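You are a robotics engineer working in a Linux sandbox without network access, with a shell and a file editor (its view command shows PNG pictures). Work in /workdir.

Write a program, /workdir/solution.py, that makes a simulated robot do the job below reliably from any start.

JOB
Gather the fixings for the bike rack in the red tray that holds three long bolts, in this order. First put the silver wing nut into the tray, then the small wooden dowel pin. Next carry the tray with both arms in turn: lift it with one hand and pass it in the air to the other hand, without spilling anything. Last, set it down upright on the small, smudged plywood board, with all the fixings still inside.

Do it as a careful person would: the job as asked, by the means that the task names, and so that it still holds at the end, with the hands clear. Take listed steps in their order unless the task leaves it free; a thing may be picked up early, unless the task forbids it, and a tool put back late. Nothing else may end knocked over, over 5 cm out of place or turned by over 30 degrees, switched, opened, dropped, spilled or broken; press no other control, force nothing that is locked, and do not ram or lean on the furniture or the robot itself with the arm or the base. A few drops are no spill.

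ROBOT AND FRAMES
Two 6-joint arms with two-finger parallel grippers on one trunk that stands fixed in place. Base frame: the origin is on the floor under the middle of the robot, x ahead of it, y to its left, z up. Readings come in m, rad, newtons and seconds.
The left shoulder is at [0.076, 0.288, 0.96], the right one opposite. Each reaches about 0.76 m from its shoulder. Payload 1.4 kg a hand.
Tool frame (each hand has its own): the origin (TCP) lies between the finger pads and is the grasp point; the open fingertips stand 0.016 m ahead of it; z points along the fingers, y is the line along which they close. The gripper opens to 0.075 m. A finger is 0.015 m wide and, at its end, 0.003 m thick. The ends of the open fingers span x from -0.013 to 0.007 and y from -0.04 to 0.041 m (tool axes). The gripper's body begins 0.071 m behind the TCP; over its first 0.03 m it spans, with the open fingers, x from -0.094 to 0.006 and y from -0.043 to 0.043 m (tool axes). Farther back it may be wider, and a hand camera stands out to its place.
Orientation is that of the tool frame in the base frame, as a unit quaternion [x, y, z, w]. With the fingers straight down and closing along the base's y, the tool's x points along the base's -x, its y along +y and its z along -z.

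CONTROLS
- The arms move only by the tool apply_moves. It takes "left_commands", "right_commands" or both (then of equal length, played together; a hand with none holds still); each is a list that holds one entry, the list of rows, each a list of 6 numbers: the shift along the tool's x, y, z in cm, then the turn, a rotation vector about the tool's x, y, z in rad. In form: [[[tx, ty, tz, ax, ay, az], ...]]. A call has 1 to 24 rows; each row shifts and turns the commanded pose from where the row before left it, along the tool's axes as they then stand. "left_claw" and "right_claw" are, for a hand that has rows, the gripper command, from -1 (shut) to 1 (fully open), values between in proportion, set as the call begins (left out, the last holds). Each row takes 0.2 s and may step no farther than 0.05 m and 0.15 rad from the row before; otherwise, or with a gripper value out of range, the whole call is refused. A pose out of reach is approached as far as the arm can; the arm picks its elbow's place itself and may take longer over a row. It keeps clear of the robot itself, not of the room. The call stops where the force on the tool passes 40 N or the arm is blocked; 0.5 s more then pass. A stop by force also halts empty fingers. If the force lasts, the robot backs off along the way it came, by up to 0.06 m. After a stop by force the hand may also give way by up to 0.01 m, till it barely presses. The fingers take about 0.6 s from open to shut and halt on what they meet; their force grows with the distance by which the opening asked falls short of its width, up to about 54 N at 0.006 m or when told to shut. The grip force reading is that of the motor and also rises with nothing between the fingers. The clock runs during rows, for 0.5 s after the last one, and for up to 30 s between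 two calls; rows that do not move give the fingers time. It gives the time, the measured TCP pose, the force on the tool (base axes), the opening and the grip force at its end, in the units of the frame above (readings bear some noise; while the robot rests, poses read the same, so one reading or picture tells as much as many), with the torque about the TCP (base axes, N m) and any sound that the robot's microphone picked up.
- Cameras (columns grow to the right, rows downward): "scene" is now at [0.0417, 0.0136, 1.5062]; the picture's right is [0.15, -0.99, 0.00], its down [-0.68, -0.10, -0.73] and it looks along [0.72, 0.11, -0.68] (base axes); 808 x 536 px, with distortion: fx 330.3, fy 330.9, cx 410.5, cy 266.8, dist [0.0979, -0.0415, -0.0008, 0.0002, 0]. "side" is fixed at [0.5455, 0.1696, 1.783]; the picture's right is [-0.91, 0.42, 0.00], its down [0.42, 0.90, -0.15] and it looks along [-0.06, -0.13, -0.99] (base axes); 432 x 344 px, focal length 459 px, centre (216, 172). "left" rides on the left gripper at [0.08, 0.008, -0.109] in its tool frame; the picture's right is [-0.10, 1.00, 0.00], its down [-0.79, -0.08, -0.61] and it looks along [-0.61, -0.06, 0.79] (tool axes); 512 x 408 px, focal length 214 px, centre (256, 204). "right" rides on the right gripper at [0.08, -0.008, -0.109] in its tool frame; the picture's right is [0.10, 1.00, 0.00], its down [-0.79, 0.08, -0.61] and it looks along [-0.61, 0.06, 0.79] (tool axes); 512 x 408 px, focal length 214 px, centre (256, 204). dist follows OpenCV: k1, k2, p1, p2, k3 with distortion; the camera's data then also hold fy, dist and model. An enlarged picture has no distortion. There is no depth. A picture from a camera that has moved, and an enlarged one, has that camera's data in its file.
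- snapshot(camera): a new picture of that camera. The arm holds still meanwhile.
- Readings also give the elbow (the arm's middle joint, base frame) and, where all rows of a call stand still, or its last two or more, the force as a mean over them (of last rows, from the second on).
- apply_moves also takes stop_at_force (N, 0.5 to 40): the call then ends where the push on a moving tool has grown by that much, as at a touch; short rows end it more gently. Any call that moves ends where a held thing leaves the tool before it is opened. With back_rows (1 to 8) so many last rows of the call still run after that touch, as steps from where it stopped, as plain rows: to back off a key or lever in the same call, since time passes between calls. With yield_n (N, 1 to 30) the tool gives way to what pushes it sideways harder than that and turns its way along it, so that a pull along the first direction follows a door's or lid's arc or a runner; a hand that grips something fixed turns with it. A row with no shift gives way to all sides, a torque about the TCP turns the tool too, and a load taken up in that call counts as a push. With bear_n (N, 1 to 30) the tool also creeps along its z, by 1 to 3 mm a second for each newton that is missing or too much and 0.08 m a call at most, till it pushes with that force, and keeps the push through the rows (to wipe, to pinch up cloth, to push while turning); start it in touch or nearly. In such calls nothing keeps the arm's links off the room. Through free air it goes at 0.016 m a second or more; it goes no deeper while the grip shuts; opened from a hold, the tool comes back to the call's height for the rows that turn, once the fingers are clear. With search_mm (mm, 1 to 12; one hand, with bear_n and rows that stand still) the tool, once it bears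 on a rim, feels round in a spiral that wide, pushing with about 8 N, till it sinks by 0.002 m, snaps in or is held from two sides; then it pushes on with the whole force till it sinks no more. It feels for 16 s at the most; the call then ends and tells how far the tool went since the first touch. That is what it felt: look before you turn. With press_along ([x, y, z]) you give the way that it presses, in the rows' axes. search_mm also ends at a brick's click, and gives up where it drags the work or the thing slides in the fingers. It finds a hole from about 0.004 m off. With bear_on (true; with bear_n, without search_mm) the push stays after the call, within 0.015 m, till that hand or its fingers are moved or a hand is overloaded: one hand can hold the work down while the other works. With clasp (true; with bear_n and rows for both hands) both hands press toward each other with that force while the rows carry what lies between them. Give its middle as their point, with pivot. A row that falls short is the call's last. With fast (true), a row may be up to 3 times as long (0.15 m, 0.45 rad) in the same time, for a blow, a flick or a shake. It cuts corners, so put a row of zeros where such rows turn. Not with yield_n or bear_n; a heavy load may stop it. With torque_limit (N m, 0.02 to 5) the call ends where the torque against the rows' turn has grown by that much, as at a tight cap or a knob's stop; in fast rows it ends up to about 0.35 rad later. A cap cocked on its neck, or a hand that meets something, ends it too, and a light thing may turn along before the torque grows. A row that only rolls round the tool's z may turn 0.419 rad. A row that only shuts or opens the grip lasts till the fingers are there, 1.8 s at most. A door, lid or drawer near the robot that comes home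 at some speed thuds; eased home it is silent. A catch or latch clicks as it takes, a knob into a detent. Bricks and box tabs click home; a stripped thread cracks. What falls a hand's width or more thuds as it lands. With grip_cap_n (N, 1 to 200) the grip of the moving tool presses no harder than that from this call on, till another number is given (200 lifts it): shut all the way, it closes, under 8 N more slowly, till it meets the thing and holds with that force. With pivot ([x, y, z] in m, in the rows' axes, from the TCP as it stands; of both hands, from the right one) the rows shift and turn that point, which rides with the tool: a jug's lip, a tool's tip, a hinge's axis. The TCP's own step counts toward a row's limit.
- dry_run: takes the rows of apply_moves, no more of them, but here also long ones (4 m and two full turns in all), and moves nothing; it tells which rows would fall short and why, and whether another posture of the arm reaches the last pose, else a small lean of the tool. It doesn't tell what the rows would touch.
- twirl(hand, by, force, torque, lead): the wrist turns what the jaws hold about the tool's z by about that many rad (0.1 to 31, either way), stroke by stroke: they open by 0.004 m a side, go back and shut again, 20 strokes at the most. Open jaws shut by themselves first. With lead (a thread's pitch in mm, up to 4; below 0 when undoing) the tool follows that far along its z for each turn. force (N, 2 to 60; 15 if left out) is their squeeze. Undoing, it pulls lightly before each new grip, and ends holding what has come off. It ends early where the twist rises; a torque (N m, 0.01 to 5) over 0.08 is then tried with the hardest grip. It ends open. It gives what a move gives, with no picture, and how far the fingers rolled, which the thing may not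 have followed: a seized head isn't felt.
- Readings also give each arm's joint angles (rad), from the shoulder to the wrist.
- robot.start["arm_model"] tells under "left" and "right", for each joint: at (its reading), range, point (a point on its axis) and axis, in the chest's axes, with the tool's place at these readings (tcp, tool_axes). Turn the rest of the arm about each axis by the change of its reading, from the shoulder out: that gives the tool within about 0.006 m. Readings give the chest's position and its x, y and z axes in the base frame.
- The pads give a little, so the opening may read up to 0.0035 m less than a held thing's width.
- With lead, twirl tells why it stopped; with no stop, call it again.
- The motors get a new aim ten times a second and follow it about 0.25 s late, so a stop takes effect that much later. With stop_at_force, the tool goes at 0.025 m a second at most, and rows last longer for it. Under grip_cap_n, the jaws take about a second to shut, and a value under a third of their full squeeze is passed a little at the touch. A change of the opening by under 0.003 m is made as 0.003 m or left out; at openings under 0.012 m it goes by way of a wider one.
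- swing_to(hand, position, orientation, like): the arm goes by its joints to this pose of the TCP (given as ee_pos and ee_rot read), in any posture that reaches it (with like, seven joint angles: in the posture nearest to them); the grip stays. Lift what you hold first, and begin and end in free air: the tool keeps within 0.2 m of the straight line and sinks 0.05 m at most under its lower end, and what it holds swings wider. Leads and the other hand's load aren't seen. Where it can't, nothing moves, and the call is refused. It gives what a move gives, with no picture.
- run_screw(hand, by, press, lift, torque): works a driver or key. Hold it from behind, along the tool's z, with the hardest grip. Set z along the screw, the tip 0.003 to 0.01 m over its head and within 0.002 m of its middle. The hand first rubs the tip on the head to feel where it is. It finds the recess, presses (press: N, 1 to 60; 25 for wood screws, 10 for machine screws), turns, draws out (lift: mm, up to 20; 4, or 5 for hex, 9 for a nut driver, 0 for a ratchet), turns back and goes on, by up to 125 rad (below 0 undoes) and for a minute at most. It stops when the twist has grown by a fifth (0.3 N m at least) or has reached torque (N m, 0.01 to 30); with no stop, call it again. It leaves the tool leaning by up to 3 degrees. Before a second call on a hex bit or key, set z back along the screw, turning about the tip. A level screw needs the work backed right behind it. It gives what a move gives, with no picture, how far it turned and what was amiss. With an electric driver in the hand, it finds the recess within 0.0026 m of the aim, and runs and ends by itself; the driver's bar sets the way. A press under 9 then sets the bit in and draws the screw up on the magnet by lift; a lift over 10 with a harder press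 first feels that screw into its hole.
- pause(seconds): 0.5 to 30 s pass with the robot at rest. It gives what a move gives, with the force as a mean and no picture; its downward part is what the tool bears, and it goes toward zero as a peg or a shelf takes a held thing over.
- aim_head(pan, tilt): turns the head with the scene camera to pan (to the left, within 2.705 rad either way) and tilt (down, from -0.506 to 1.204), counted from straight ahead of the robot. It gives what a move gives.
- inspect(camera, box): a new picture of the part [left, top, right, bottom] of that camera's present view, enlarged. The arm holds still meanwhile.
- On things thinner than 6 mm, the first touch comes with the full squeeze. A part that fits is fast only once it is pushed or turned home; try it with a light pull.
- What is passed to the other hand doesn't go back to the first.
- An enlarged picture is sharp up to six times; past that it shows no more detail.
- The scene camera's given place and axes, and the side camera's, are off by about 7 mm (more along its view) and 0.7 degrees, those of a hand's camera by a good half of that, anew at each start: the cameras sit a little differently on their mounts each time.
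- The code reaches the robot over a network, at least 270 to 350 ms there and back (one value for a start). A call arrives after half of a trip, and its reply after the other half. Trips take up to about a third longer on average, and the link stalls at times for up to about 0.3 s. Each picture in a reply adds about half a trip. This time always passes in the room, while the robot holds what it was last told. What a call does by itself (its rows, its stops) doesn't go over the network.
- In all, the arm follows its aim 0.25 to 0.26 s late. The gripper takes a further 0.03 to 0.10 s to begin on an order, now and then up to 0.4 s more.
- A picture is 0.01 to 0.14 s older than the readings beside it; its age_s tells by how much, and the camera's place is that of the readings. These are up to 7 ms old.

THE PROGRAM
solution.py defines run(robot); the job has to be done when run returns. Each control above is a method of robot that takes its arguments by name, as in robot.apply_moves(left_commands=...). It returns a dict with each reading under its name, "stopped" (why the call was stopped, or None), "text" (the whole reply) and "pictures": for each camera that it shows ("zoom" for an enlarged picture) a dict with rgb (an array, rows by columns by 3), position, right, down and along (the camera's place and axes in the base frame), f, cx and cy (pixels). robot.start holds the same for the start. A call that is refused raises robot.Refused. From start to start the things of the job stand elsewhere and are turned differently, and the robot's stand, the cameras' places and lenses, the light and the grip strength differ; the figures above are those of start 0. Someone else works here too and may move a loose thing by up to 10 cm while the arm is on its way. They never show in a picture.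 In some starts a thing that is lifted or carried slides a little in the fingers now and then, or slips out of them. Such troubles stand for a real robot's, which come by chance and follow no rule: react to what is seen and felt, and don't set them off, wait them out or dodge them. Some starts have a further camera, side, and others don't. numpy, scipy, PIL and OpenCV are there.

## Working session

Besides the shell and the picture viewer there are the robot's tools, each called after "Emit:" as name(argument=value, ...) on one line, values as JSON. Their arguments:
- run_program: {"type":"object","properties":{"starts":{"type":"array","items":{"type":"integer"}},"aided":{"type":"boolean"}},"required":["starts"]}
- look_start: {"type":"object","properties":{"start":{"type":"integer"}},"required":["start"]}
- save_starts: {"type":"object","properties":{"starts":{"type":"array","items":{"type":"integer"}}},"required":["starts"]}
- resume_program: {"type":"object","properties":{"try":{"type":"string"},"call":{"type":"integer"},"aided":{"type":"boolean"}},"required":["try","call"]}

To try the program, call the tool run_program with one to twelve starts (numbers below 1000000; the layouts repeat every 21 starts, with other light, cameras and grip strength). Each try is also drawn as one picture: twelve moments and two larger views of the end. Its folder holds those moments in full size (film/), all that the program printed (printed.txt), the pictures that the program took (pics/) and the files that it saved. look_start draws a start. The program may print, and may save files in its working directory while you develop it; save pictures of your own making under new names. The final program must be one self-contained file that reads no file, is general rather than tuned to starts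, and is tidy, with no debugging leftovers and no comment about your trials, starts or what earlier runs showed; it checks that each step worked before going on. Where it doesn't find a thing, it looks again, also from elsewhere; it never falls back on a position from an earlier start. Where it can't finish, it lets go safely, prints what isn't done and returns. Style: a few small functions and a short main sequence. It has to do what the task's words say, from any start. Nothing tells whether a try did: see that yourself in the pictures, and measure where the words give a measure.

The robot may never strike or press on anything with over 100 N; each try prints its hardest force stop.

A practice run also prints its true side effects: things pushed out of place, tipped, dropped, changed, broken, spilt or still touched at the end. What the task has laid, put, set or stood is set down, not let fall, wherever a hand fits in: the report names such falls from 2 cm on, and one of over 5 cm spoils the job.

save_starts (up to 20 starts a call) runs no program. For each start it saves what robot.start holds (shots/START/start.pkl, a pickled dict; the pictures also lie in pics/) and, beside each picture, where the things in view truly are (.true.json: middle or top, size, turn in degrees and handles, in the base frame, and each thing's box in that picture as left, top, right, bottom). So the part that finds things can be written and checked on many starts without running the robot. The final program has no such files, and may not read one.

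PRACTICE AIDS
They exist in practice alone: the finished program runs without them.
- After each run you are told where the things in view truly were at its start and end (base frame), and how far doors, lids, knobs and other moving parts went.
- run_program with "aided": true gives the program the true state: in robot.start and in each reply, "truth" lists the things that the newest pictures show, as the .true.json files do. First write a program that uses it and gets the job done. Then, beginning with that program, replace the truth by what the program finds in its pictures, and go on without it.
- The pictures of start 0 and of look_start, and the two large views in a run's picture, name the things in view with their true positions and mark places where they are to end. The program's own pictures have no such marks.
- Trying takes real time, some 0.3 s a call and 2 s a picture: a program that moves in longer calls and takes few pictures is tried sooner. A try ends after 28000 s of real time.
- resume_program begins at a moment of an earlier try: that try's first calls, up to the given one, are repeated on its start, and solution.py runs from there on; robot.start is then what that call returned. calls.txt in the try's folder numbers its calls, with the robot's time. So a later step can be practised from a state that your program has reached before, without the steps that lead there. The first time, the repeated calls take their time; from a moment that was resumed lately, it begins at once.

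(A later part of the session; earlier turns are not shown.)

Emit:
run_program(starts=[24,31,35,39], aided=true)

```text
start 24: the program ran to its end; ended at 548 s after 423 calls; force stops 0; side effects: none; picture: runs/024_start24/film.png
truly, at the start (base frame, m): wing nut middle [0.545, -0.044, 0.772], turned -48.0 degrees; bolt tray middle [0.629, 0.117, 0.782], turned -95.0 degrees; dowel pin middle [0.459, -0.017, 0.767], turned -15.0 degrees; rough plywood blank middle [0.509, -0.27, 0.771], turned -71.0 degrees; long bolt middle [0.601, 0.117, 0.773], turned -95.0 degrees; long bolt middle [0.629, 0.119, 0.773], turned 85.0 degrees
truly, at the end (base frame, m): wing nut middle [0.496, -0.258, 0.789], turned 98.0 degrees; bolt tray middle [0.507, -0.267, 0.8], turned -72.0 degrees; dowel pin middle [0.487, -0.202, 0.789], turned 19.0 degrees; rough plywood blank middle [0.509, -0.27, 0.771], turned -71.0 degrees; long bolt middle [0.479, -0.279, 0.791], turned -74.0 degrees; long bolt middle [0.51, -0.26, 0.79], turned 93.0 degrees; long bolt middle [0.536, -0.261, 0.791], turned -73.0 degrees
truly, parts that move: bench cupboard door turns from 0 (shut) to 105 (open) degrees: 0 at the start, 0 to 0 on the way, 0 at the end
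Setback: the wing nut had to be brought within the other hand's reach
Setback: the dowel pin had to be brought within the other hand's reach
Done.

start 31: the program ran to its end; ended at 663 s after 482 calls; force stops 0; side effects: none; picture: runs/024_start31/film.png
truly, at the start (base frame, m): wing nut middle [0.46, -0.036, 0.772], turned -16.0 degrees; bolt tray middle [0.562, 0.147, 0.782], turned 0.0 degrees; dowel pin middle [0.439, 0.25, 0.767], turned 74.0 degrees; rough plywood blank middle [0.574, -0.201, 0.771], turned -51.0 degrees; long bolt middle [0.565, 0.175, 0.773], turned 0.0 degrees; long bolt middle [0.56, 0.147, 0.773], turned 180.0 degrees; long bolt middle [0.564, 0.119, 0.773], turned 0.0 degrees; pencil middle [0.68, 0.15, 0.766], turned -78.0 degrees
truly, at the end (base frame, m): wing nut middle [0.519, 0.075, 0.768], turned 1.0 degrees; bolt tray middle [0.58, -0.202, 0.8], turned -51.0 degrees; dowel pin middle [0.555, -0.217, 0.793], turned -110.0 degrees; rough plywood blank middle [0.574, -0.201, 0.771], turned -51.0 degrees
truly, parts that move: bench cupboard door turns from 0 (shut) to 105 (open) degrees: 0 at the start, 0 to 0 on the way, 0 at the end
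Setback: the wing nut slipped out of the right hand
Setback: the wing nut is no longer where it was
Setback: the dowel pin had to be brought within the other hand's reach
Done.

start 35: the program ran to its end; ended at 419 s after 265 calls; force stops 0; side effects: none; picture: runs/024_start35/film.png
truly, at the start (base frame, m): wing nut middle [0.575, -0.058, 0.772], turned -55.0 degrees; bolt tray middle [0.528, 0.114, 0.782], turned 0.0 degrees; dowel pin middle [0.471, 0.2, 0.767], turned 159.0 degrees; rough plywood blank middle [0.636, -0.23, 0.771], turned -86.0 degrees; long bolt middle [0.53, 0.142, 0.773], turned 0.0 degrees; long bolt middle [0.526, 0.114, 0.773], turned -180.0 degrees; long bolt middle [0.53, 0.086, 0.773], turned 0.0 degrees
truly, at the end (base frame, m): wing nut middle [0.513, 0.129, 0.776], turned -99.0 degrees; bolt tray middle [0.529, 0.114, 0.782], turned 0.0 degrees; dowel pin middle [0.471, 0.2, 0.767], turned 159.0 degrees; rough plywood blank middle [0.636, -0.23, 0.771], turned -86.0 degrees
truly, parts that move: bench cupboard door turns from 0 (shut) to 105 (open) degrees: 0 at the start, 0 to 0 on the way, 0 at the end; top bench drawer slides from 0 (shut) to 400 (open) mm: 0 at the start, 0 to 0 on the way, 0 at the end
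Setback: the wing nut had to be brought within the other hand's reach
Setback: the dowel pin is no longer where it was
Setback: the dowel pin is no longer where it was
Setback: the dowel pin is no longer where it was
Setback: the dowel pin is no longer where it was
Setback: the dowel pin is no longer where it was
Not done: dowel pin in the tray; tray passed over and set on the board

start 39: the program ran to its end; ended at 250 s after 144 calls; force stops 0; side effects: none; picture: runs/024_start39/film.png
truly, at the start (base frame, m): wing nut middle [0.485, -0.04, 0.772], turned -93.0 degrees; bolt tray middle [0.591, 0.16, 0.782], turned 121.0 degrees; dowel pin middle [0.439, 0.017, 0.767], turned -110.0 degrees; rough plywood blank middle [0.54, -0.323, 0.771], turned -30.0 degrees; long bolt middle [0.566, 0.148, 0.773], turned 121.0 degrees; long bolt middle [0.592, 0.158, 0.773], turned -59.0 degrees; long bolt middle [0.614, 0.176, 0.773], turned 121.0 degrees
truly, at the end (base frame, m): wing nut middle [0.485, -0.04, 0.772], turned -93.0 degrees; bolt tray middle [0.591, 0.16, 0.782], turned 121.0 degrees; dowel pin middle [0.456, -0.061, 0.767], turned -117.0 degrees; rough plywood blank middle [0.54, -0.323, 0.771], turned -30.0 degrees
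truly, parts that move: bench cupboard door turns from 0 (shut) to 105 (open) degrees: 0 at the start, 0 to 0 on the way, 0 at the end
Setback: the wing nut has turned
Setback: the wing nut has turned
Setback: the wing nut has turned
Setback: the wing nut has turned
Setback: the wing nut has turned
Not done: wing nut in the tray; dowel pin in the tray; tray passed over and set on the board
```

```bash
cd /workdir; ls; cat src/1_head.py src/2_vision.py
```

```text
build.sh
dev
final.py
pics
runs
shots
solution.py
src
start0
tools
view
"""Put the wing nut and the dowel pin into the red tray, hand the tray over in the air, set it on the board.

The head camera finds things on the bench. Each hand then looks for itself, since its readings are some
millimetres and degrees off, and goes down in small steps till it arrives or feels a touch.
"""
from dataclasses import dataclass

import cv2
import numpy as np
from scipy.optimize import least_squares
from scipy.spatial.transform import Rotation

UP = np.array([0.0, 0.0, 1.0])
BENCH = 0.762                       # height of the bench top
BOARD_TOP = BENCH + 0.018
WORK_MIDDLE, WORK_HALF = np.array([0.56, 0.0, BENCH]), np.array([0.23, 0.49])
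HOVER = 0.09                        # a hand looks and travels this far over its goal
CARRY = 0.06                        # the tray travels this far over the bench and the board
OPEN, AJAR = 0.075, 0.032           # finger openings
GENTLE, FIRM = 20, 200              # limits on the fingers' squeeze
FAIR, SURE = 0.68, 0.8              # how well a thing has to match its pattern
TOUCH = 6.0                         # upward force that is more than the joints' friction explains
TRIES = 5


class Setback(Exception):
    """A step did not work."""


def require(condition, complaint):
    if not condition:
        raise Setback(complaint)


# ---------------------------------------------------------------- geometry

def unit(v):
    return v / np.linalg.norm(v, axis=-1, keepdims=True)


def dot(a, b):
    return np.sum(a * b, axis=-1)


def wrap(angle, period=2 * np.pi):
    return (angle + period / 2) % period - period / 2


def grid(*axes):
    """All combinations of the given values, one flat array per axis."""
    return [a.ravel() for a in np.meshgrid(*axes, indexing="ij")]


def points(x, y, z):
    return np.stack(np.broadcast_arrays(x, y, z), -1).astype(float)


def mirrored(quarter):
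    """The points with their mirror images in x and y."""
    return np.unique(np.vstack([np.multiply(quarter, [x, y, 1]) for x in (1, -1) for y in (1, -1)]), axis=0)


def rectangle(length, width, z, count):
    along = (np.arange(count) + 0.5) / count / 2
    return mirrored(np.r_[points(length * along, width / 2, z), points(length / 2, width * along, z)])


def rounded(length, width, z, radius):
    arc = np.linspace(0, np.pi / 2, 4)
    return mirrored(points(length / 2 - radius * (1 - np.cos(arc)), width / 2 - radius * (1 - np.sin(arc)), z))


def turn(vector):
    vector = np.asarray(vector, float)
    return Rotation.from_rotvec(vector.reshape(-1, 3)).as_matrix().reshape(vector.shape + (3,))


def frame(position=(0, 0, 0), axes=np.eye(3)):
    position, axes = np.asarray(position, float), np.asarray(axes, float)
    pose = np.zeros(np.broadcast_shapes(position.shape[:-1], axes.shape[:-2]) + (4, 4))
    pose[..., :3, :3], pose[..., :3, 3], pose[..., 3, 3] = axes, position, 1
    return pose


def level(position, yaw):
    return frame(position, turn(np.multiply.outer(yaw, UP)))


def carry(pose, local):
    return local @ np.swapaxes(pose[..., :3, :3], -1, -2) + pose[..., None, :3, 3]


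def yaw_of(pose):
    return np.arctan2(pose[1, 0], pose[0, 0])


def tilt_of(pose):
    return np.arccos(min(pose[2, 2], 1.0))


def apart(a, b):
    """Level distance between two poses."""
    return np.linalg.norm((a - b)[:2, 3])


def hand_axes(yaw, lean=0.0, roll=0.0):
    """Fingers down with the camera behind, heading along yaw; leaned forward, then rolled about the heading."""
    yaw, lean, roll = np.broadcast_arrays(*(np.asarray(a, float)[..., None] for a in (yaw, lean, roll)))
    return turn(yaw * UP) @ turn(roll * [1, 0, 0]) @ turn(lean * [0, -1, 0]) @ np.diag([-1.0, 1.0, -1.0])


def backed(hand, height):
    """The hand's pose drawn up by height, in the plane between its fingers."""
    way = UP - hand[..., 2:3, 1] * hand[..., :3, 1]
    return frame(height * way / way[..., 2:]) @ hand


# ---------------------------------------------------------------- seeing

@dataclass(eq=False)
class Kind:
    """How a kind of thing looks."""
    name: str
    size: tuple         # length, width, height
    tone: tuple         # weights of log R, G and B under which it stands out from what is round it
    contrast: float     # by how much it does
    step: float         # grid on which to search for it
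    on: np.ndarray      # points on it
    off: np.ndarray     # points beside it


def finger_outline(margin):
    """Points round a fingertip as its own camera sees it, margin (mm) outside its edge."""
    back = np.array([2.0, 5.0, 10.0])
    return np.r_[points([-1.5, -3, -5, -8], -1.5 - margin, 0), points(margin, [-0.7, 0, 0.7], 0),
                 points(-back, 1.2 + 0.8 * back + margin * (0.8 + 0.22 * back), 0)] / 1000


TRAY = Kind("red tray", (0.166, 0.116, 0.04), (1, -1, 0), 0.5, 0.008,
            rectangle(0.145, 0.095, 0.033, 3), rectangle(0.2, 0.15, 0.025, 3))
BOARD = Kind("plywood board", (0.14, 0.09, 0.018), (-1, 1.3, 0), 0.18, 0.005,
             np.r_[rectangle(0.136, 0.086, 0.018, 2), rectangle(0.126, 0.076, 0.018, 3)],
             np.r_[rectangle(0.144, 0.094, 0.018, 2), rectangle(0.154, 0.104, 0.018, 3)])
NUT = Kind("wing nut", (0.038, 0.012, 0.019), (-1, 0, 0.9), 0.15, 0.002,
           mirrored(points([4.6, 2, 0, 9, 13, 16, 17.5], [2, 4.6, 5, 0, 0, 0, 0], [10, 10, 9.5, 13, 16, 17.5, 18])) / 1000,
           mirrored(points([0, 11, 18, 24, 28], [12, 9, 7, 0, 4], [8, 12, 16, 18, 18])) / 1000)
DOWEL = Kind("dowel pin", (0.04, 0.01, 0.01), (0, 1.5, -0.5), 0.3, 0.002,
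             mirrored(points([0, 6, 12, 17], [0, 2, 0, 2], 7)) / 1000,
             mirrored(points([0, 14, 24, 28], [8, 8, 2, 0], 6)) / 1000)
FINGER = Kind("fingertip", (0.015, 0.003, 0.016), (-1, 0, 0), 0.6, 0.0006,
              np.r_[finger_outline(-0.4), finger_outline(-1)], np.r_[finger_outline(0.4), finger_outline(1.2)])
FINGER_TIP = np.array([0.006, 0.0388, 0.0145])      # of the open hand, in the tool frame
TRAY_HULL = np.r_[rounded(0.1665, 0.1165, 0.0395, 0.011), rounded(0.1665, 0.1165, 0.0375, 0.011),
                  rounded(0.1485, 0.0985, 0.0005, 0.0075)]
HUE = (-1, 1, 0)                                    # tone that tells the bench from most other things
HALF_TURN = np.arange(0, np.pi, np.pi / 15)


class View:
    """A picture and where it was taken from; correction moves the camera."""

    def __init__(self, picture, correction=np.eye(4)):
        axes = Rotation.from_matrix(np.array([picture["right"], picture["down"], picture["along"]]).T)
        self.picture, self.correction = picture, correction
        self.pose = correction @ frame(picture["position"], axes.as_matrix())
        f, cx, cy = picture["f"], picture["cx"] - 0.5, picture["cy"] - 0.5
        self.matrix = np.array([[f, 0, cx], [0, f, cy], [0, 0, 1]]) @ np.linalg.inv(self.pose)[:3]
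        self.log = np.log(cv2.GaussianBlur(picture["rgb"].astype(np.float32), (0, 0), 0.8) + 4)

    def moved(self, correction):
        return View(self.picture, correction @ self.correction)

    def pixel(self, spots):
        seen = spots @ self.matrix[:, :3].T + self.matrix[:, 3]
        return seen[..., :2] / np.maximum(seen[..., 2:], 1e-3)

    def tone(self, weights):
        return self.log @ np.float32(weights)

    def from_above(self, image, middle, half, step):
        """The image on a level grid round middle; x runs down the rows, y along them."""
        count = np.round(np.broadcast_to(half, 2) / step).astype(int)
        x, y, z = middle - np.r_[count * step, 0]
        warp = self.matrix @ np.array([[0, step, x], [step, 0, y], [0, 0, z], [0, 0, 1]])
        return cv2.warpPerspective(image, warp, (2 * count[::-1] + 1).tolist(), borderMode=cv2.BORDER_REPLICATE,
                                   flags=cv2.INTER_LINEAR | cv2.WARP_INVERSE_MAP)


def grown(mask, by):
    return cv2.dilate(np.float32(mask), np.ones((2 * by + 1, 2 * by + 1)))


def match(view, kind, middle, half, step, yaws):
    """How well the kind's pattern fits the picture (1 at best), for each yaw and each place of a level grid."""
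    image, scores = view.tone(kind.tone) / kind.contrast, []
    for pose in level(middle, yaws):
        on, off = (np.array([view.from_above(image, spot, half, step) for spot in carry(pose, spots)])
                   for spots in (kind.on, kind.off))
        ground = np.sort(off, 0)[len(off) // 2]
        stray = np.clip(np.maximum(off - ground - 0.15, (ground - off) / 3 - 0.3), 0, 1)
        scores.append(np.clip(on - ground, -1, 1).mean(0) - 1.5 * stray.mean(0))
    return np.array(scores)


def search(view, kind, middle, half, allowed=1.0, yaws=HALF_TURN):
    """Score and pose of the best match on the level of middle, within half of it: first coarsely, then finely."""
    step = kind.step
    for softness in (1e-9, 0.02):
        scores = match(view, kind, middle, half, step, yaws) * allowed
        weights = np.exp((scores.ravel() - scores.max()) / softness)
        if softness < 1e-6:
            weights = np.arange(scores.size) == scores.argmax()
        x, y = (step * (np.arange(count) - count // 2) for count in scores.shape[1:])
        yaw, x, y = np.average(grid(yaws, x, y), 1, weights)
        middle, yaws = middle + [x, y, 0], yaw + (yaws - yaws.mean()) / 7
        half, step, allowed = 2.5 * step, step / 4, 1.0
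    return scores.max(), level(middle, yaw)


def nut_parts():
    """Corners of the wing nut's convex parts: a tapered hub and two oval wings that rise outward."""
    circle = np.exp(2j * np.pi * np.arange(16) / 16)
    oval = (9.5 * circle.real + 3j * circle.imag) * np.exp(0.65j) + 10.8 + 13.2j
    hub = [points(radius * circle.real, radius * circle.imag, z) for radius, z in ((6.3, 0), (5.5, 10))]
    wings = [[points(end * oval.real, y, oval.imag) for y in (-1, 1)] for end in (1, -1)]
    return [np.vstack(part) / 1000 for part in (hub, *wings)]


def silhouette(view, parts, pose, middle, step):
    """A thing made of convex parts as it would show in view.from_above round middle."""
    size, camera = 64, view.pose[:3, 3] - middle
    shape = np.zeros((2 * size + 1, 2 * size + 1), np.uint8)
    for part in parts:
        rays = carry(pose, part) - view.pose[:3, 3]
        corners = (camera - rays * camera[2] / rays[:, 2:])[:, 1::-1] / step + size
        cv2.fillConvexPoly(shape, cv2.convexHull(np.int32(16 * corners)), 255, cv2.LINE_AA, 4)
    return np.float32(shape) / 255


def best_cover(evidence, shapes, step, pull=0.0):
    """Which of the shapes covers most evidence, and at what shift; pull draws toward the middle shape, unshifted."""
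    covers = np.array([cv2.matchTemplate(np.float32(evidence), np.float32(shape), cv2.TM_CCORR) for shape in shapes])
    index, x, y = grid(*(np.arange(count) - count // 2 for count in covers.shape))
    best = np.argmax(covers.ravel() - pull * np.linalg.norm([index, x, y], axis=0))
    return index[best] + len(shapes) // 2, step * points(x[best], y[best], 0)


def fit_nut(view, rough):
    """The pose near rough at which the wing nut's silhouette fits best; this holds in a slanting view too."""
    step, middle, yaws = 0.0005, rough[:3, 3] + 0.01 * UP, np.radians(np.arange(0, 180, 3))
    grey = view.from_above(view.tone(NUT.tone), middle, 0.052, step)
    grey -= np.median(grey)
    evidence = np.clip(grey / (0.3 * np.percentile(grey[64:-64, 64:-64], 95)) - 1, -1, 1)
    shapes = [silhouette(view, nut_parts(), pose, middle, step) for pose in level(rough[:3, 3], yaws)]
    rimmed = [shape - (grown(shape, 8) - grown(shape, 4)) / 2 for shape in shapes]
    best, shift = best_cover(evidence, rimmed, step)
    return level(rough[:3, 3] + shift, yaws[best])


def slopes(image):
    """An image's slopes along its two axes, and their size."""
    slope = np.dstack(np.gradient(cv2.GaussianBlur(np.float32(image), (0, 0), 1)))
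    return np.dstack([slope, np.linalg.norm(slope, axis=2)])


def follow_board(before, now, board):
    """The board's pose by what now shows of its edges; the tray and the robot may hide most of them.

    Before is an earlier view from the same place, which tells the bench's colour and the edges of other things.
    """
    step, middle = 0.002, board[:3, 3] + BOARD.size[2] * UP
    yaws = yaw_of(board) + np.radians(np.arange(-45, 46, 3))
    top = mirrored([np.multiply(BOARD.size, [0.5, 0.5, 1])])
    shapes = [silhouette(now, [top], pose, middle, step) for pose in level(board[:3, 3], yaws)]
    was, seen = (view.from_above(view.log, middle, 0.25, step) for view in (before, now))
    colour = seen - np.median(before.from_above(before.log, WORK_MIDDLE, WORK_HALF / 2, 0.01), (0, 1))
    hidden = (colour @ HUE < -0.25) | (colour @ (0, 1, -1) < -0.27) | (colour[..., 0] < -1.1)
    others = (slopes(was @ BOARD.tone)[..., 2] > 0.016) & (grown(np.pad(shapes[len(yaws) // 2], 61), 9) == 0)
    slope = slopes(seen @ BOARD.tone)
    evidence = slope * slope[..., 2:] / np.maximum(slope[..., 2:], 0.03) ** 2
    evidence[..., 2] = -0.25
    evidence[np.maximum(grown(hidden, 3), grown(others, 1)) > 0] = 0
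    best, shift = best_cover(evidence, [slopes(shape) for shape in shapes], step, pull=0.12)
    return level(board[:3, 3] + shift, yaws[best])


def tray_mask(view):
    """1 on red, -1 off it, and not a number where the robot's dark grey hides things."""
    redness = view.tone(TRAY.tone)
    red = np.clip((redness - np.clip(np.percentile(redness, 30), 0.15, 0.5) - 0.42) / 0.3, -1, 1)
    shade = np.percentile(view.log[..., 0], 70) - view.log[..., 0]
    red[(shade > np.where(view.tone((1, 0, -1)) < 0.7, 0.5, 1.1)) & (red < 0.3)] = np.nan
    return red


def tray_outline(view, pose):
    """Points of the tray, about evenly spaced, that form its outline in this view."""
    corners = TRAY_HULL[cv2.convexHull(np.float32(view.pixel(carry(pose, TRAY_HULL))), returnPoints=False)[:, 0]]
    return np.vstack([np.linspace(a, b, int(np.linalg.norm(b - a) / 0.004) + 1, endpoint=False)
                      for a, b in zip(corners, np.roll(corners, -1, 0))])


def fit_tray(view, pose, pivot, shift, tilt):
    """Move the tray's pose till its outline lies on the red region's edge; give the share that fits and the pose.

    The pose is thought to be off by about shift, and by about tilt round pivot. One that fits already is kept.
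    """
    def moved(x):
        return frame(pivot + x[:3] * shift, turn(x[3:] * tilt)) @ frame(-pivot) @ pose

    def border(x, reach):
        spots = tray_outline(view, moved(x))
        outline = view.pixel(carry(moved(x), spots))
        outward = unit(np.roll(outline, -1, 0) - outline)[:, ::-1] * [1, -1]
        across = outline[:, None] + np.linspace(-reach, reach, 41)[:, None] * outward[:, None]
        offset = reach * cv2.remap(red, np.float32(across), None, cv2.INTER_LINEAR, borderValue=np.nan).mean(1)
        return spots, outline + offset[:, None] * outward, outward, np.abs(offset)

    def misfit(x, reach, spots, edge, outward):
        return np.r_[np.arcsinh(dot(view.pixel(carry(moved(x), spots)) - edge, outward) * 4 / reach), x / 2]

    red, x = tray_mask(view), np.zeros(6)
    millimetre = 0.001 * view.picture["f"] / np.linalg.norm((view.pose - pose)[:3, 3])
    for reach in millimetre * np.array([30, 30, 20, 14, 10, 7, 5, 4, 4]):
        *found, offset = border(x, reach)
        seen = offset < max(0.8 * reach, 8 * millimetre)
        x = least_squares(misfit, x, args=(reach, *(column[seen] for column in found))).x
    before, after = (np.mean(border(part * x, 4 * millimetre)[-1] < 1.5 * millimetre) for part in (0, 1))
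    return (after, moved(x)) if after > before + 0.08 else (before, pose)
```

```bash
cd /workdir; cat src/3_chain.py src/4_arm.py src/5_cell.py
```

```text
# ---------------------------------------------------------------- moving

def angle_about(axis, a, b):
    return np.arctan2(dot(axis, np.cross(a, b)), dot(a, b) - dot(a, axis) * dot(b, axis))


class Reach:
    """Closed-form inverse kinematics of one arm, from the robot's model of it."""

    def __init__(self, model, chest):
        joints = [0, 1, 3, 4, 5, 6]
        self.rest, self.limits = np.array(model["at"])[joints], np.array(model["range"])[joints]
        self.points, self.axes = np.array(model["point"])[joints] + chest, unit(np.array(model["axis"])[joints])
        self.tool = frame(np.add(model["tcp"], chest), Rotation.from_matrix(np.array(model["tool_axes"]).T).as_matrix())
        self.wrist = self.points[5] + self.axes[5] * dot(self.points[4] - self.points[5], self.axes[5])
        self.base = self.points[0]

    def room(self, pose):
        """How far tool poses are from a joint's limit (rad) or from full stretch (eighths of a metre)."""
        moved = pose @ np.linalg.inv(self.tool)
        axes = moved[..., :3, :3]
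        wrist = axes @ self.wrist + moved[..., :3, 3] - self.base
        ahead = np.cross(self.axes[1], UP)
        q1 = angle_about(self.axes[0], ahead, wrist)
        first = turn(q1[..., None] * self.axes[0])
        pitch_axis, roll_axis = first @ self.axes[1], axes @ self.axes[5]
        side = np.sign(dot(np.cross(self.axes[1], self.axes[5]), self.axes[4]))
        yaw_axis = side * unit(np.cross(pitch_axis, roll_axis))
        pitch = angle_about(pitch_axis, first @ self.axes[4], yaw_axis)
        q5 = angle_about(yaw_axis, turn(pitch[..., None] * pitch_axis) @ first @ self.axes[5], roll_axis)
        q6 = angle_about(roll_axis, yaw_axis, axes @ self.axes[4])
        shoulder, elbow, fourth, centre = (complex(dot(p - self.base, ahead), p[2] - self.base[2])
                                           for p in (*self.points[1:4], self.wrist))
        goal = np.hypot(wrist[..., 0], wrist[..., 1]) + 1j * wrist[..., 2]
        goal = goal - (centre - fourth) * np.exp(-1j * pitch) - shoulder
        upper, fore = elbow - shoulder, fourth - elbow
        bend = np.arccos(np.clip((abs(goal) ** 2 - abs(upper) ** 2 - abs(fore) ** 2) / (2 * abs(upper * fore)), -1, 1))
        q2 = np.angle(upper * (abs(upper) + abs(fore) * np.exp(-1j * bend)) / goal)
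        q3 = bend + np.angle(fore / upper)
        joints = wrap(self.rest + np.stack([q1, q2, q3, pitch - q2 - q3, q5, q6], -1))
        room = np.minimum(joints - self.limits[:, 0], self.limits[:, 1] - joints).min(-1)
        return np.minimum(room, 8 * (abs(upper) + abs(fore) - abs(goal)))

    def arc(self, start, goal, shares):
        """Poses at these shares of the way from start to goal, swinging round the shoulder."""
        ends = []
        for pose in (start, goal):
            x, y, z = pose[:3, 3] - self.base
            bearing = np.arctan2(y, x)
            angles = Rotation.from_matrix(turn(-bearing * UP) @ pose[:3, :3] @ hand_axes(0)).as_euler("YXZ")
            ends.append([bearing, np.hypot(x, y), z, *angles])
        bearing, radius, z, *angles = (ends[0] + np.outer(shares, np.subtract(ends[1], ends[0]))).T
        axes = Rotation.from_euler("YXZ", np.transpose(angles)).as_matrix() @ hand_axes(0)
        return level(self.base, bearing) @ frame(points(radius, 0, z), axes)


def rows_between(poses):
    steps = np.linalg.inv(poses[:-1]) @ poses[1:]
    return np.c_[100 * steps[:, :3, 3], Rotation.from_matrix(steps[:, :3, :3]).as_rotvec()]


class Arm:
    """One arm. Its poses are the readings, corrected by what its camera and its touches have shown."""

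    def __init__(self, robot, readings, name, side):
        self.robot, self.name, self.side = robot, name, side
        self.readings = readings                            # the latest ones, shared by both arms
        self.reach = Reach(robot.start["arm_model"][name], np.array(robot.start["chest position"]))
        self.shift, self.twist = np.zeros(3), np.eye(3)     # from the reading to the true pose
        self.mount = None       # how far the camera sits from its given place
        self.load = None        # the kind of thing held
        self.hold = None        # the hand's pose in the frame of that thing
        self.refuge = None      # the hand's pose for putting that thing down if need be

    @property
    def reading(self):
        return frame(self.readings[self.name + "_ee_pos"], Rotation.from_quat(self.readings[self.name + "_ee_rot"]).as_matrix())

    @property
    def pose(self):
        return frame(self.reading[:3, 3] + self.shift, self.twist @ self.reading[:3, :3])

    @property
    def load_pose(self):
        return self.pose @ np.linalg.inv(self.hold)

    @property
    def opening(self):
        return self.readings[self.name + "_opening"]

    def as_read(self, pose):
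        return frame(pose[..., :3, 3] - self.shift, self.twist.T @ pose[..., :3, :3])

    def room(self, poses):
        return self.reach.room(self.as_read(poses))

    def send(self, rows, **options):
        self.readings.update(self.robot.apply_moves(**{self.name + "_commands": [rows.tolist()]}, **options))
        if self.load and (self.opening < 0.0008 or "left the tool" in str(self.readings["stopped"])):
            lost, self.load = self.load, None
            raise Setback(f"the {lost.name} slipped out of the {self.name} hand")
        require(not self.readings["stopped"], f"the {self.name} arm stopped: {self.readings['stopped']}")

    def grip(self, opening, squeeze=FIRM):
        self.load = None
        self.send(np.zeros((1, 6)), grip_cap_n=squeeze, **{self.name + "_claw": min(2 * opening / OPEN - 1, 1.0)})

    def step(self, goal):
        """One smooth move from the measured pose toward goal; the joints' friction may leave it short."""
        ends = self.reading, self.as_read(goal)
        rows = rows_between(self.reach.arc(*ends, np.linspace(0, 1, 11)))
        effort = max(np.linalg.norm(rows[:, :3], axis=1).max() / 4.5, np.linalg.norm(rows[:, 3:], axis=1).max() / 0.14)
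        time = np.linspace(0, 1, int(effort * (30 if self.load is TRAY else 16)) + 2)
        rows = rows_between(self.reach.arc(*ends, time ** 2 * (3 - 2 * time)))
        for part in np.array_split(rows, (len(rows) + 23) // 24):
            self.send(part)

    def move(self, goal):
        """Go to goal through free air; with the tray in stages, so that it keeps its height."""
        if self.load is TRAY:
            stages = int(apart(self.pose, goal) / 0.04) + 1
            for pose in self.reach.arc(self.pose, goal, np.arange(stages + 1) / stages)[1:-1]:
                self.step(pose)
        for _ in range(3):
            self.step(goal)
            error = np.linalg.norm((self.pose - goal)[:3, 3])
            require(error < 0.065, f"the {self.name} arm is held up")
            if error < 0.006:
                break

    def creep(self, goal, height):
        """Go up or down in small steps to that height over goal, or down till a touch; gives the height reached."""
        now = self.pose[2, 3] - goal[2, 3]
        way = np.sign(height - now)
        for _ in range(50):
            if way * (height - now) < 0.002:
                return now
            self.step(backed(goal, now + np.clip(height - now, -0.006, 0.006)))
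            now = self.pose[2, 3] - goal[2, 3]
            if way < 0 and self.readings[self.name + "_ft_force"][2] > TOUCH:
                self.step(frame(0.008 * UP) @ self.pose)
                return now
        raise Setback(f"the {self.name} arm is held up")

    def rise(self, height, gently=0.0):
        """Draw the hand up to that height, or as far as it reaches; the first part gently."""
        start = self.pose
        lifts = [lift for lift in np.arange(0, height - start[2, 3], 0.005) if self.room(backed(start, lift)) > 0.02]
        if len(lifts) > 2:
            self.creep(start, min(gently, lifts[-1]))
            if lifts[-1] > gently:
                self.move(backed(start, lifts[-1]))

    def park(self):
        """Go up and aside, out of the head camera's view of the bench."""
        aside = frame([0.3, 0.52 * self.side, 1.0], hand_axes(0.6 * self.side, 0.3))
        if apart(self.pose, aside) > 0.05:
            self.rise(BENCH + HOVER)
            self.move(aside)

    def look(self):
        self.readings.update(self.robot.snapshot(camera=self.name))
        return View(self.readings["pictures"][self.name], self.pose @ frame(self.mount) @ np.linalg.inv(self.reading))

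    def find_mount(self):
        """Work out from the open fingertips where the camera sits; if they don't show well, try elsewhere."""
        self.grip(OPEN)
        for x, y in ((0.34, 0.3), (0.42, 0.22), (0.42, 0.34), (0.46, 0.14), (None, None)):
            picture = self.robot.inspect(camera=self.name, box=[156, 90, 356, 250])["pictures"]["zoom"]
            view, flip = View(picture, np.linalg.inv(self.reading)), np.diag([1, -1, 1, 1])
            (score, one), (other_score, other) = (search(v, FINGER, FINGER_TIP, 0.012, yaws=np.zeros(1))
                                                  for v in (view, view.moved(flip)))
            one, other, camera = one[:3, 3], (flip @ other)[:3, 3], view.pose[:3, 3]
            if min(score, other_score) > 0.7 and abs(one[0] - other[0]) < 0.0015:
                scale = 2 * FINGER_TIP[1] / (one[1] - other[1])
                self.mount = FINGER_TIP * [1, 0, 1] + scale * (camera - (one + other) / 2) - camera
                return
            require(x, f"the {self.name} camera doesn't show its fingertips")
            self.move(frame([x, y * self.side, 0.95], hand_axes(0, 0.2)))

    def correct(self, true):
        """Take this as the hand's true pose."""
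        shift, twist = (true - self.reading)[:3, 3], true[:3, :3] @ self.reading[:3, :3].T
        require(np.linalg.norm(shift) < 0.05 and Rotation.from_matrix(twist).magnitude() < 0.22,
                "the tray isn't where it was")
        self.shift, self.twist = shift, twist

    def see_tray(self, guess, shift, tilt):
        """The hand's pose in the tray's frame as its camera shows it; guess is off by about shift and tilt."""
        view = self.look().moved(np.linalg.inv(self.pose))
        share, seen = fit_tray(view, np.linalg.inv(guess), np.zeros(3), shift, tilt)
        require(share > 0.25, f"the {self.name} camera doesn't show the tray where it was")
        return np.linalg.inv(seen)

    def align(self, tray):
        """Correct the readings by how the hand's camera sees the tray, whose pose is known."""
        self.correct(tray @ self.see_tray(np.linalg.inv(tray) @ self.pose, 0.01, 0.02))


class Cell:
    """The robot and what it knows of the bench."""

    def __init__(self, robot):
        self.robot = robot
        readings = dict(robot.start)
        self.arms = [Arm(robot, readings, "left", 1), Arm(robot, readings, "right", -1)]
        self.place = {}         # pose of each thing, at the middle of its underside
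        self.eyes = {}          # whole view of each fixed camera
        self.depth_fix = None   # how the head camera is off along its view
        self.overview = self.bare = self.contents = None
        self.before = {}        # the tray's contents before each fixing went in
        self.receiver = None    # the arm to which the tray has been passed

    def zoom(self, middle, half, camera="scene"):
        if camera not in self.eyes:
            self.eyes[camera] = View(self.robot.snapshot(camera=camera)["pictures"][camera])
        corners = self.eyes[camera].pixel(middle + mirrored([[*np.broadcast_to(half, 2), 0]]))
        corners = np.clip(corners, 0, self.eyes[camera].log.shape[1::-1])
        box = np.r_[corners.min(0), corners.max(0)].astype(int).tolist()
        view = View(self.robot.inspect(camera=camera, box=box)["pictures"]["zoom"])
        return view.moved(self.depth_fix) if camera == "scene" and self.depth_fix is not None else view

    def survey(self):
        """With the arms aside, see where the bench is bare, where the tray stands and what is in it."""
        for arm in self.arms:
            require(not arm.load, f"the {arm.name} hand is still full")
            arm.park()
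        self.overview = self.zoom(WORK_MIDDLE, WORK_HALF + 0.03)
        hue = self.overview.tone(HUE)
        hue -= np.percentile(self.overview.from_above(hue, WORK_MIDDLE, WORK_HALF / 2, 0.004), 45)
        self.bare = cv2.blur(np.float32(np.abs(hue) < 0.07), (45, 45))
        rough = self.find(TRAY)
        view = self.zoom(rough[:3, 3] + 0.02 * UP, 0.13)
        share, tray = fit_tray(view, rough, rough[:3, 3], 0.02, np.array([0.02, 0.02, 0.1]))
        require(share > 0.5, "the tray doesn't show as standing upright")
        self.contents = tray_contents(view, tray)
        if self.depth_fix is None:
            self.depth_fix = frame(view.pose[:3, 2] * (BENCH - tray[2, 3]) / view.pose[2, 2])
            self.overview, tray = self.overview.moved(self.depth_fix), self.depth_fix @ tray
        if tilt_of(tray) < 0.08:
            base = BOARD_TOP if BOARD in self.place and apart(tray, self.place[BOARD]) < 0.07 else BENCH
            ray = (tray - view.pose)[:3, 3]
            tray = level(tray[:3, 3] + ray * (base - tray[2, 3]) / ray[2], yaw_of(tray))
        self.place[TRAY] = tray

    def looks(self, kind):
        """Ever more thorough rounds of looking, each a list of views with the middle and half size of their zones."""
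        def zones(rows, columns):
            half = WORK_HALF / [rows, columns]
            x, y = grid(np.arange(1 - rows, rows, 2), np.arange(1 - columns, columns, 2))
            return [(middle, half + 0.005) for middle in WORK_MIDDLE + points(x * half[0], y * half[1], 0)]

        def zoomed(rows, columns, camera="scene"):
            return [(self.zoom(middle, half + kind.size[0] / 2, camera), middle, half) for middle, half in zones(rows, columns)]

        def from_hand(middle, half):
            arm = self.arms[int(middle[1] < 0)]
            self.arms[int(middle[1] >= 0)].park()
            arm.move(frame([min(middle[0] - 0.05, 0.47), middle[1], 0.93], hand_axes(0, 0.15)))
            return arm.look(), middle, half

        yield zoomed(1, 2) if kind in (NUT, DOWEL) else [(self.overview, WORK_MIDDLE, WORK_HALF)]
        yield zoomed(2, 4)
        if "side" in self.robot.start["pictures"]:
            yield zoomed(1, 2, "side")
        views = [from_hand(*zone) for zone in zones(2, 4)]
        for arm in self.arms:
            arm.park()
        yield views

    def spot(self, kind, views, least=FAIR):
        """Note the best match in a round of looking if it is good enough; tells whether it is."""
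        found = []
        for view, middle, half in views:
            on_bench = self.overview.from_above(self.bare, middle, half, kind.step) > 0.4
            found.append(search(view, kind, middle, half, on_bench if kind in (NUT, DOWEL) else 1.0))
        score, pose = max(found, key=lambda entry: entry[0])
        if score > least:
            self.place[kind] = pose
        return score > least

    def find(self, kind):
        require(any(self.spot(kind, views) for views in self.looks(kind)), f"the {kind.name} is nowhere to be seen")
        return self.place[kind]

    def glance(self, kind, least=FAIR):
        """One look for a thing that may be hidden or gone; tells whether it was seen."""
        return self.spot(kind, next(self.looks(kind)), least)

    def sight(self, arm, kind, within):
        """Locate a fixing anew with the hand's camera; gives the line of sight to it, scaled to rise by one."""
        view = arm.look()
        score, pose = search(view, kind, self.place[kind][:3, 3], within)
        require(score > 0.6, f"the {kind.name} is no longer where it was")
        self.place[kind] = fit_nut(view, pose) if kind is NUT else pose
        line = (view.pose - self.place[kind])[:3, 3] - kind.size[2] / 2 * UP
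        return line / line[2]

    def board_has_moved(self):
        """Look whether the board is still in its place, and note the new one if it isn't."""
        board = self.place[BOARD]
        seen = follow_board(self.overview, self.zoom(board[:3, 3], 0.22), board)
        if apart(seen, board) > 0.014:
            self.place[BOARD] = seen
        return self.place[BOARD] is seen

    def track(self, arm, guess, tilt, least):
        """Correct the arm by where the head camera sees the held tray, if at least that share of its outline shows."""
        view = self.zoom(guess[:3, 3] + 0.02 * UP, 0.14)
        share, tray = fit_tray(view, guess, arm.pose[:3, 3], np.array([0.006, 0.006, 0.0003]), np.array(tilt))
        if share > least:
            arm.correct(tray @ arm.hold)
        self.place[TRAY] = arm.load_pose
        return self.place[TRAY]

    def watch(self, arm):
        """See how the carried tray sits in the hand, and where it is."""
        arm.hold = arm.see_tray(arm.hold, 0.003, np.array([0.1, 0.008, 0.1]))
        return self.track(arm, arm.load_pose, 0.02, 0.6)

    def see_landed(self, arm):
        """See where the tray is, now that it is known to stand level on the board."""
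        guess = level([*arm.load_pose[:2, 3], BOARD_TOP], yaw_of(arm.load_pose))
        return self.track(arm, guess, [0.001, 0.001, 0.03], 0.3)


def tray_contents(view, tray):
    """Map of what isn't red on the tray's floor, in square millimetres."""
    red = np.nan_to_num(tray_mask(view), nan=-1)
    middle = carry(tray, np.array([0.012 * UP]))[0]
    local = view.moved(np.linalg.inv(level(middle, wrap(yaw_of(tray), np.pi))))
    return np.uint8(local.from_above(red, np.zeros(3), (0.066, 0.041), 0.001) < 0)
```

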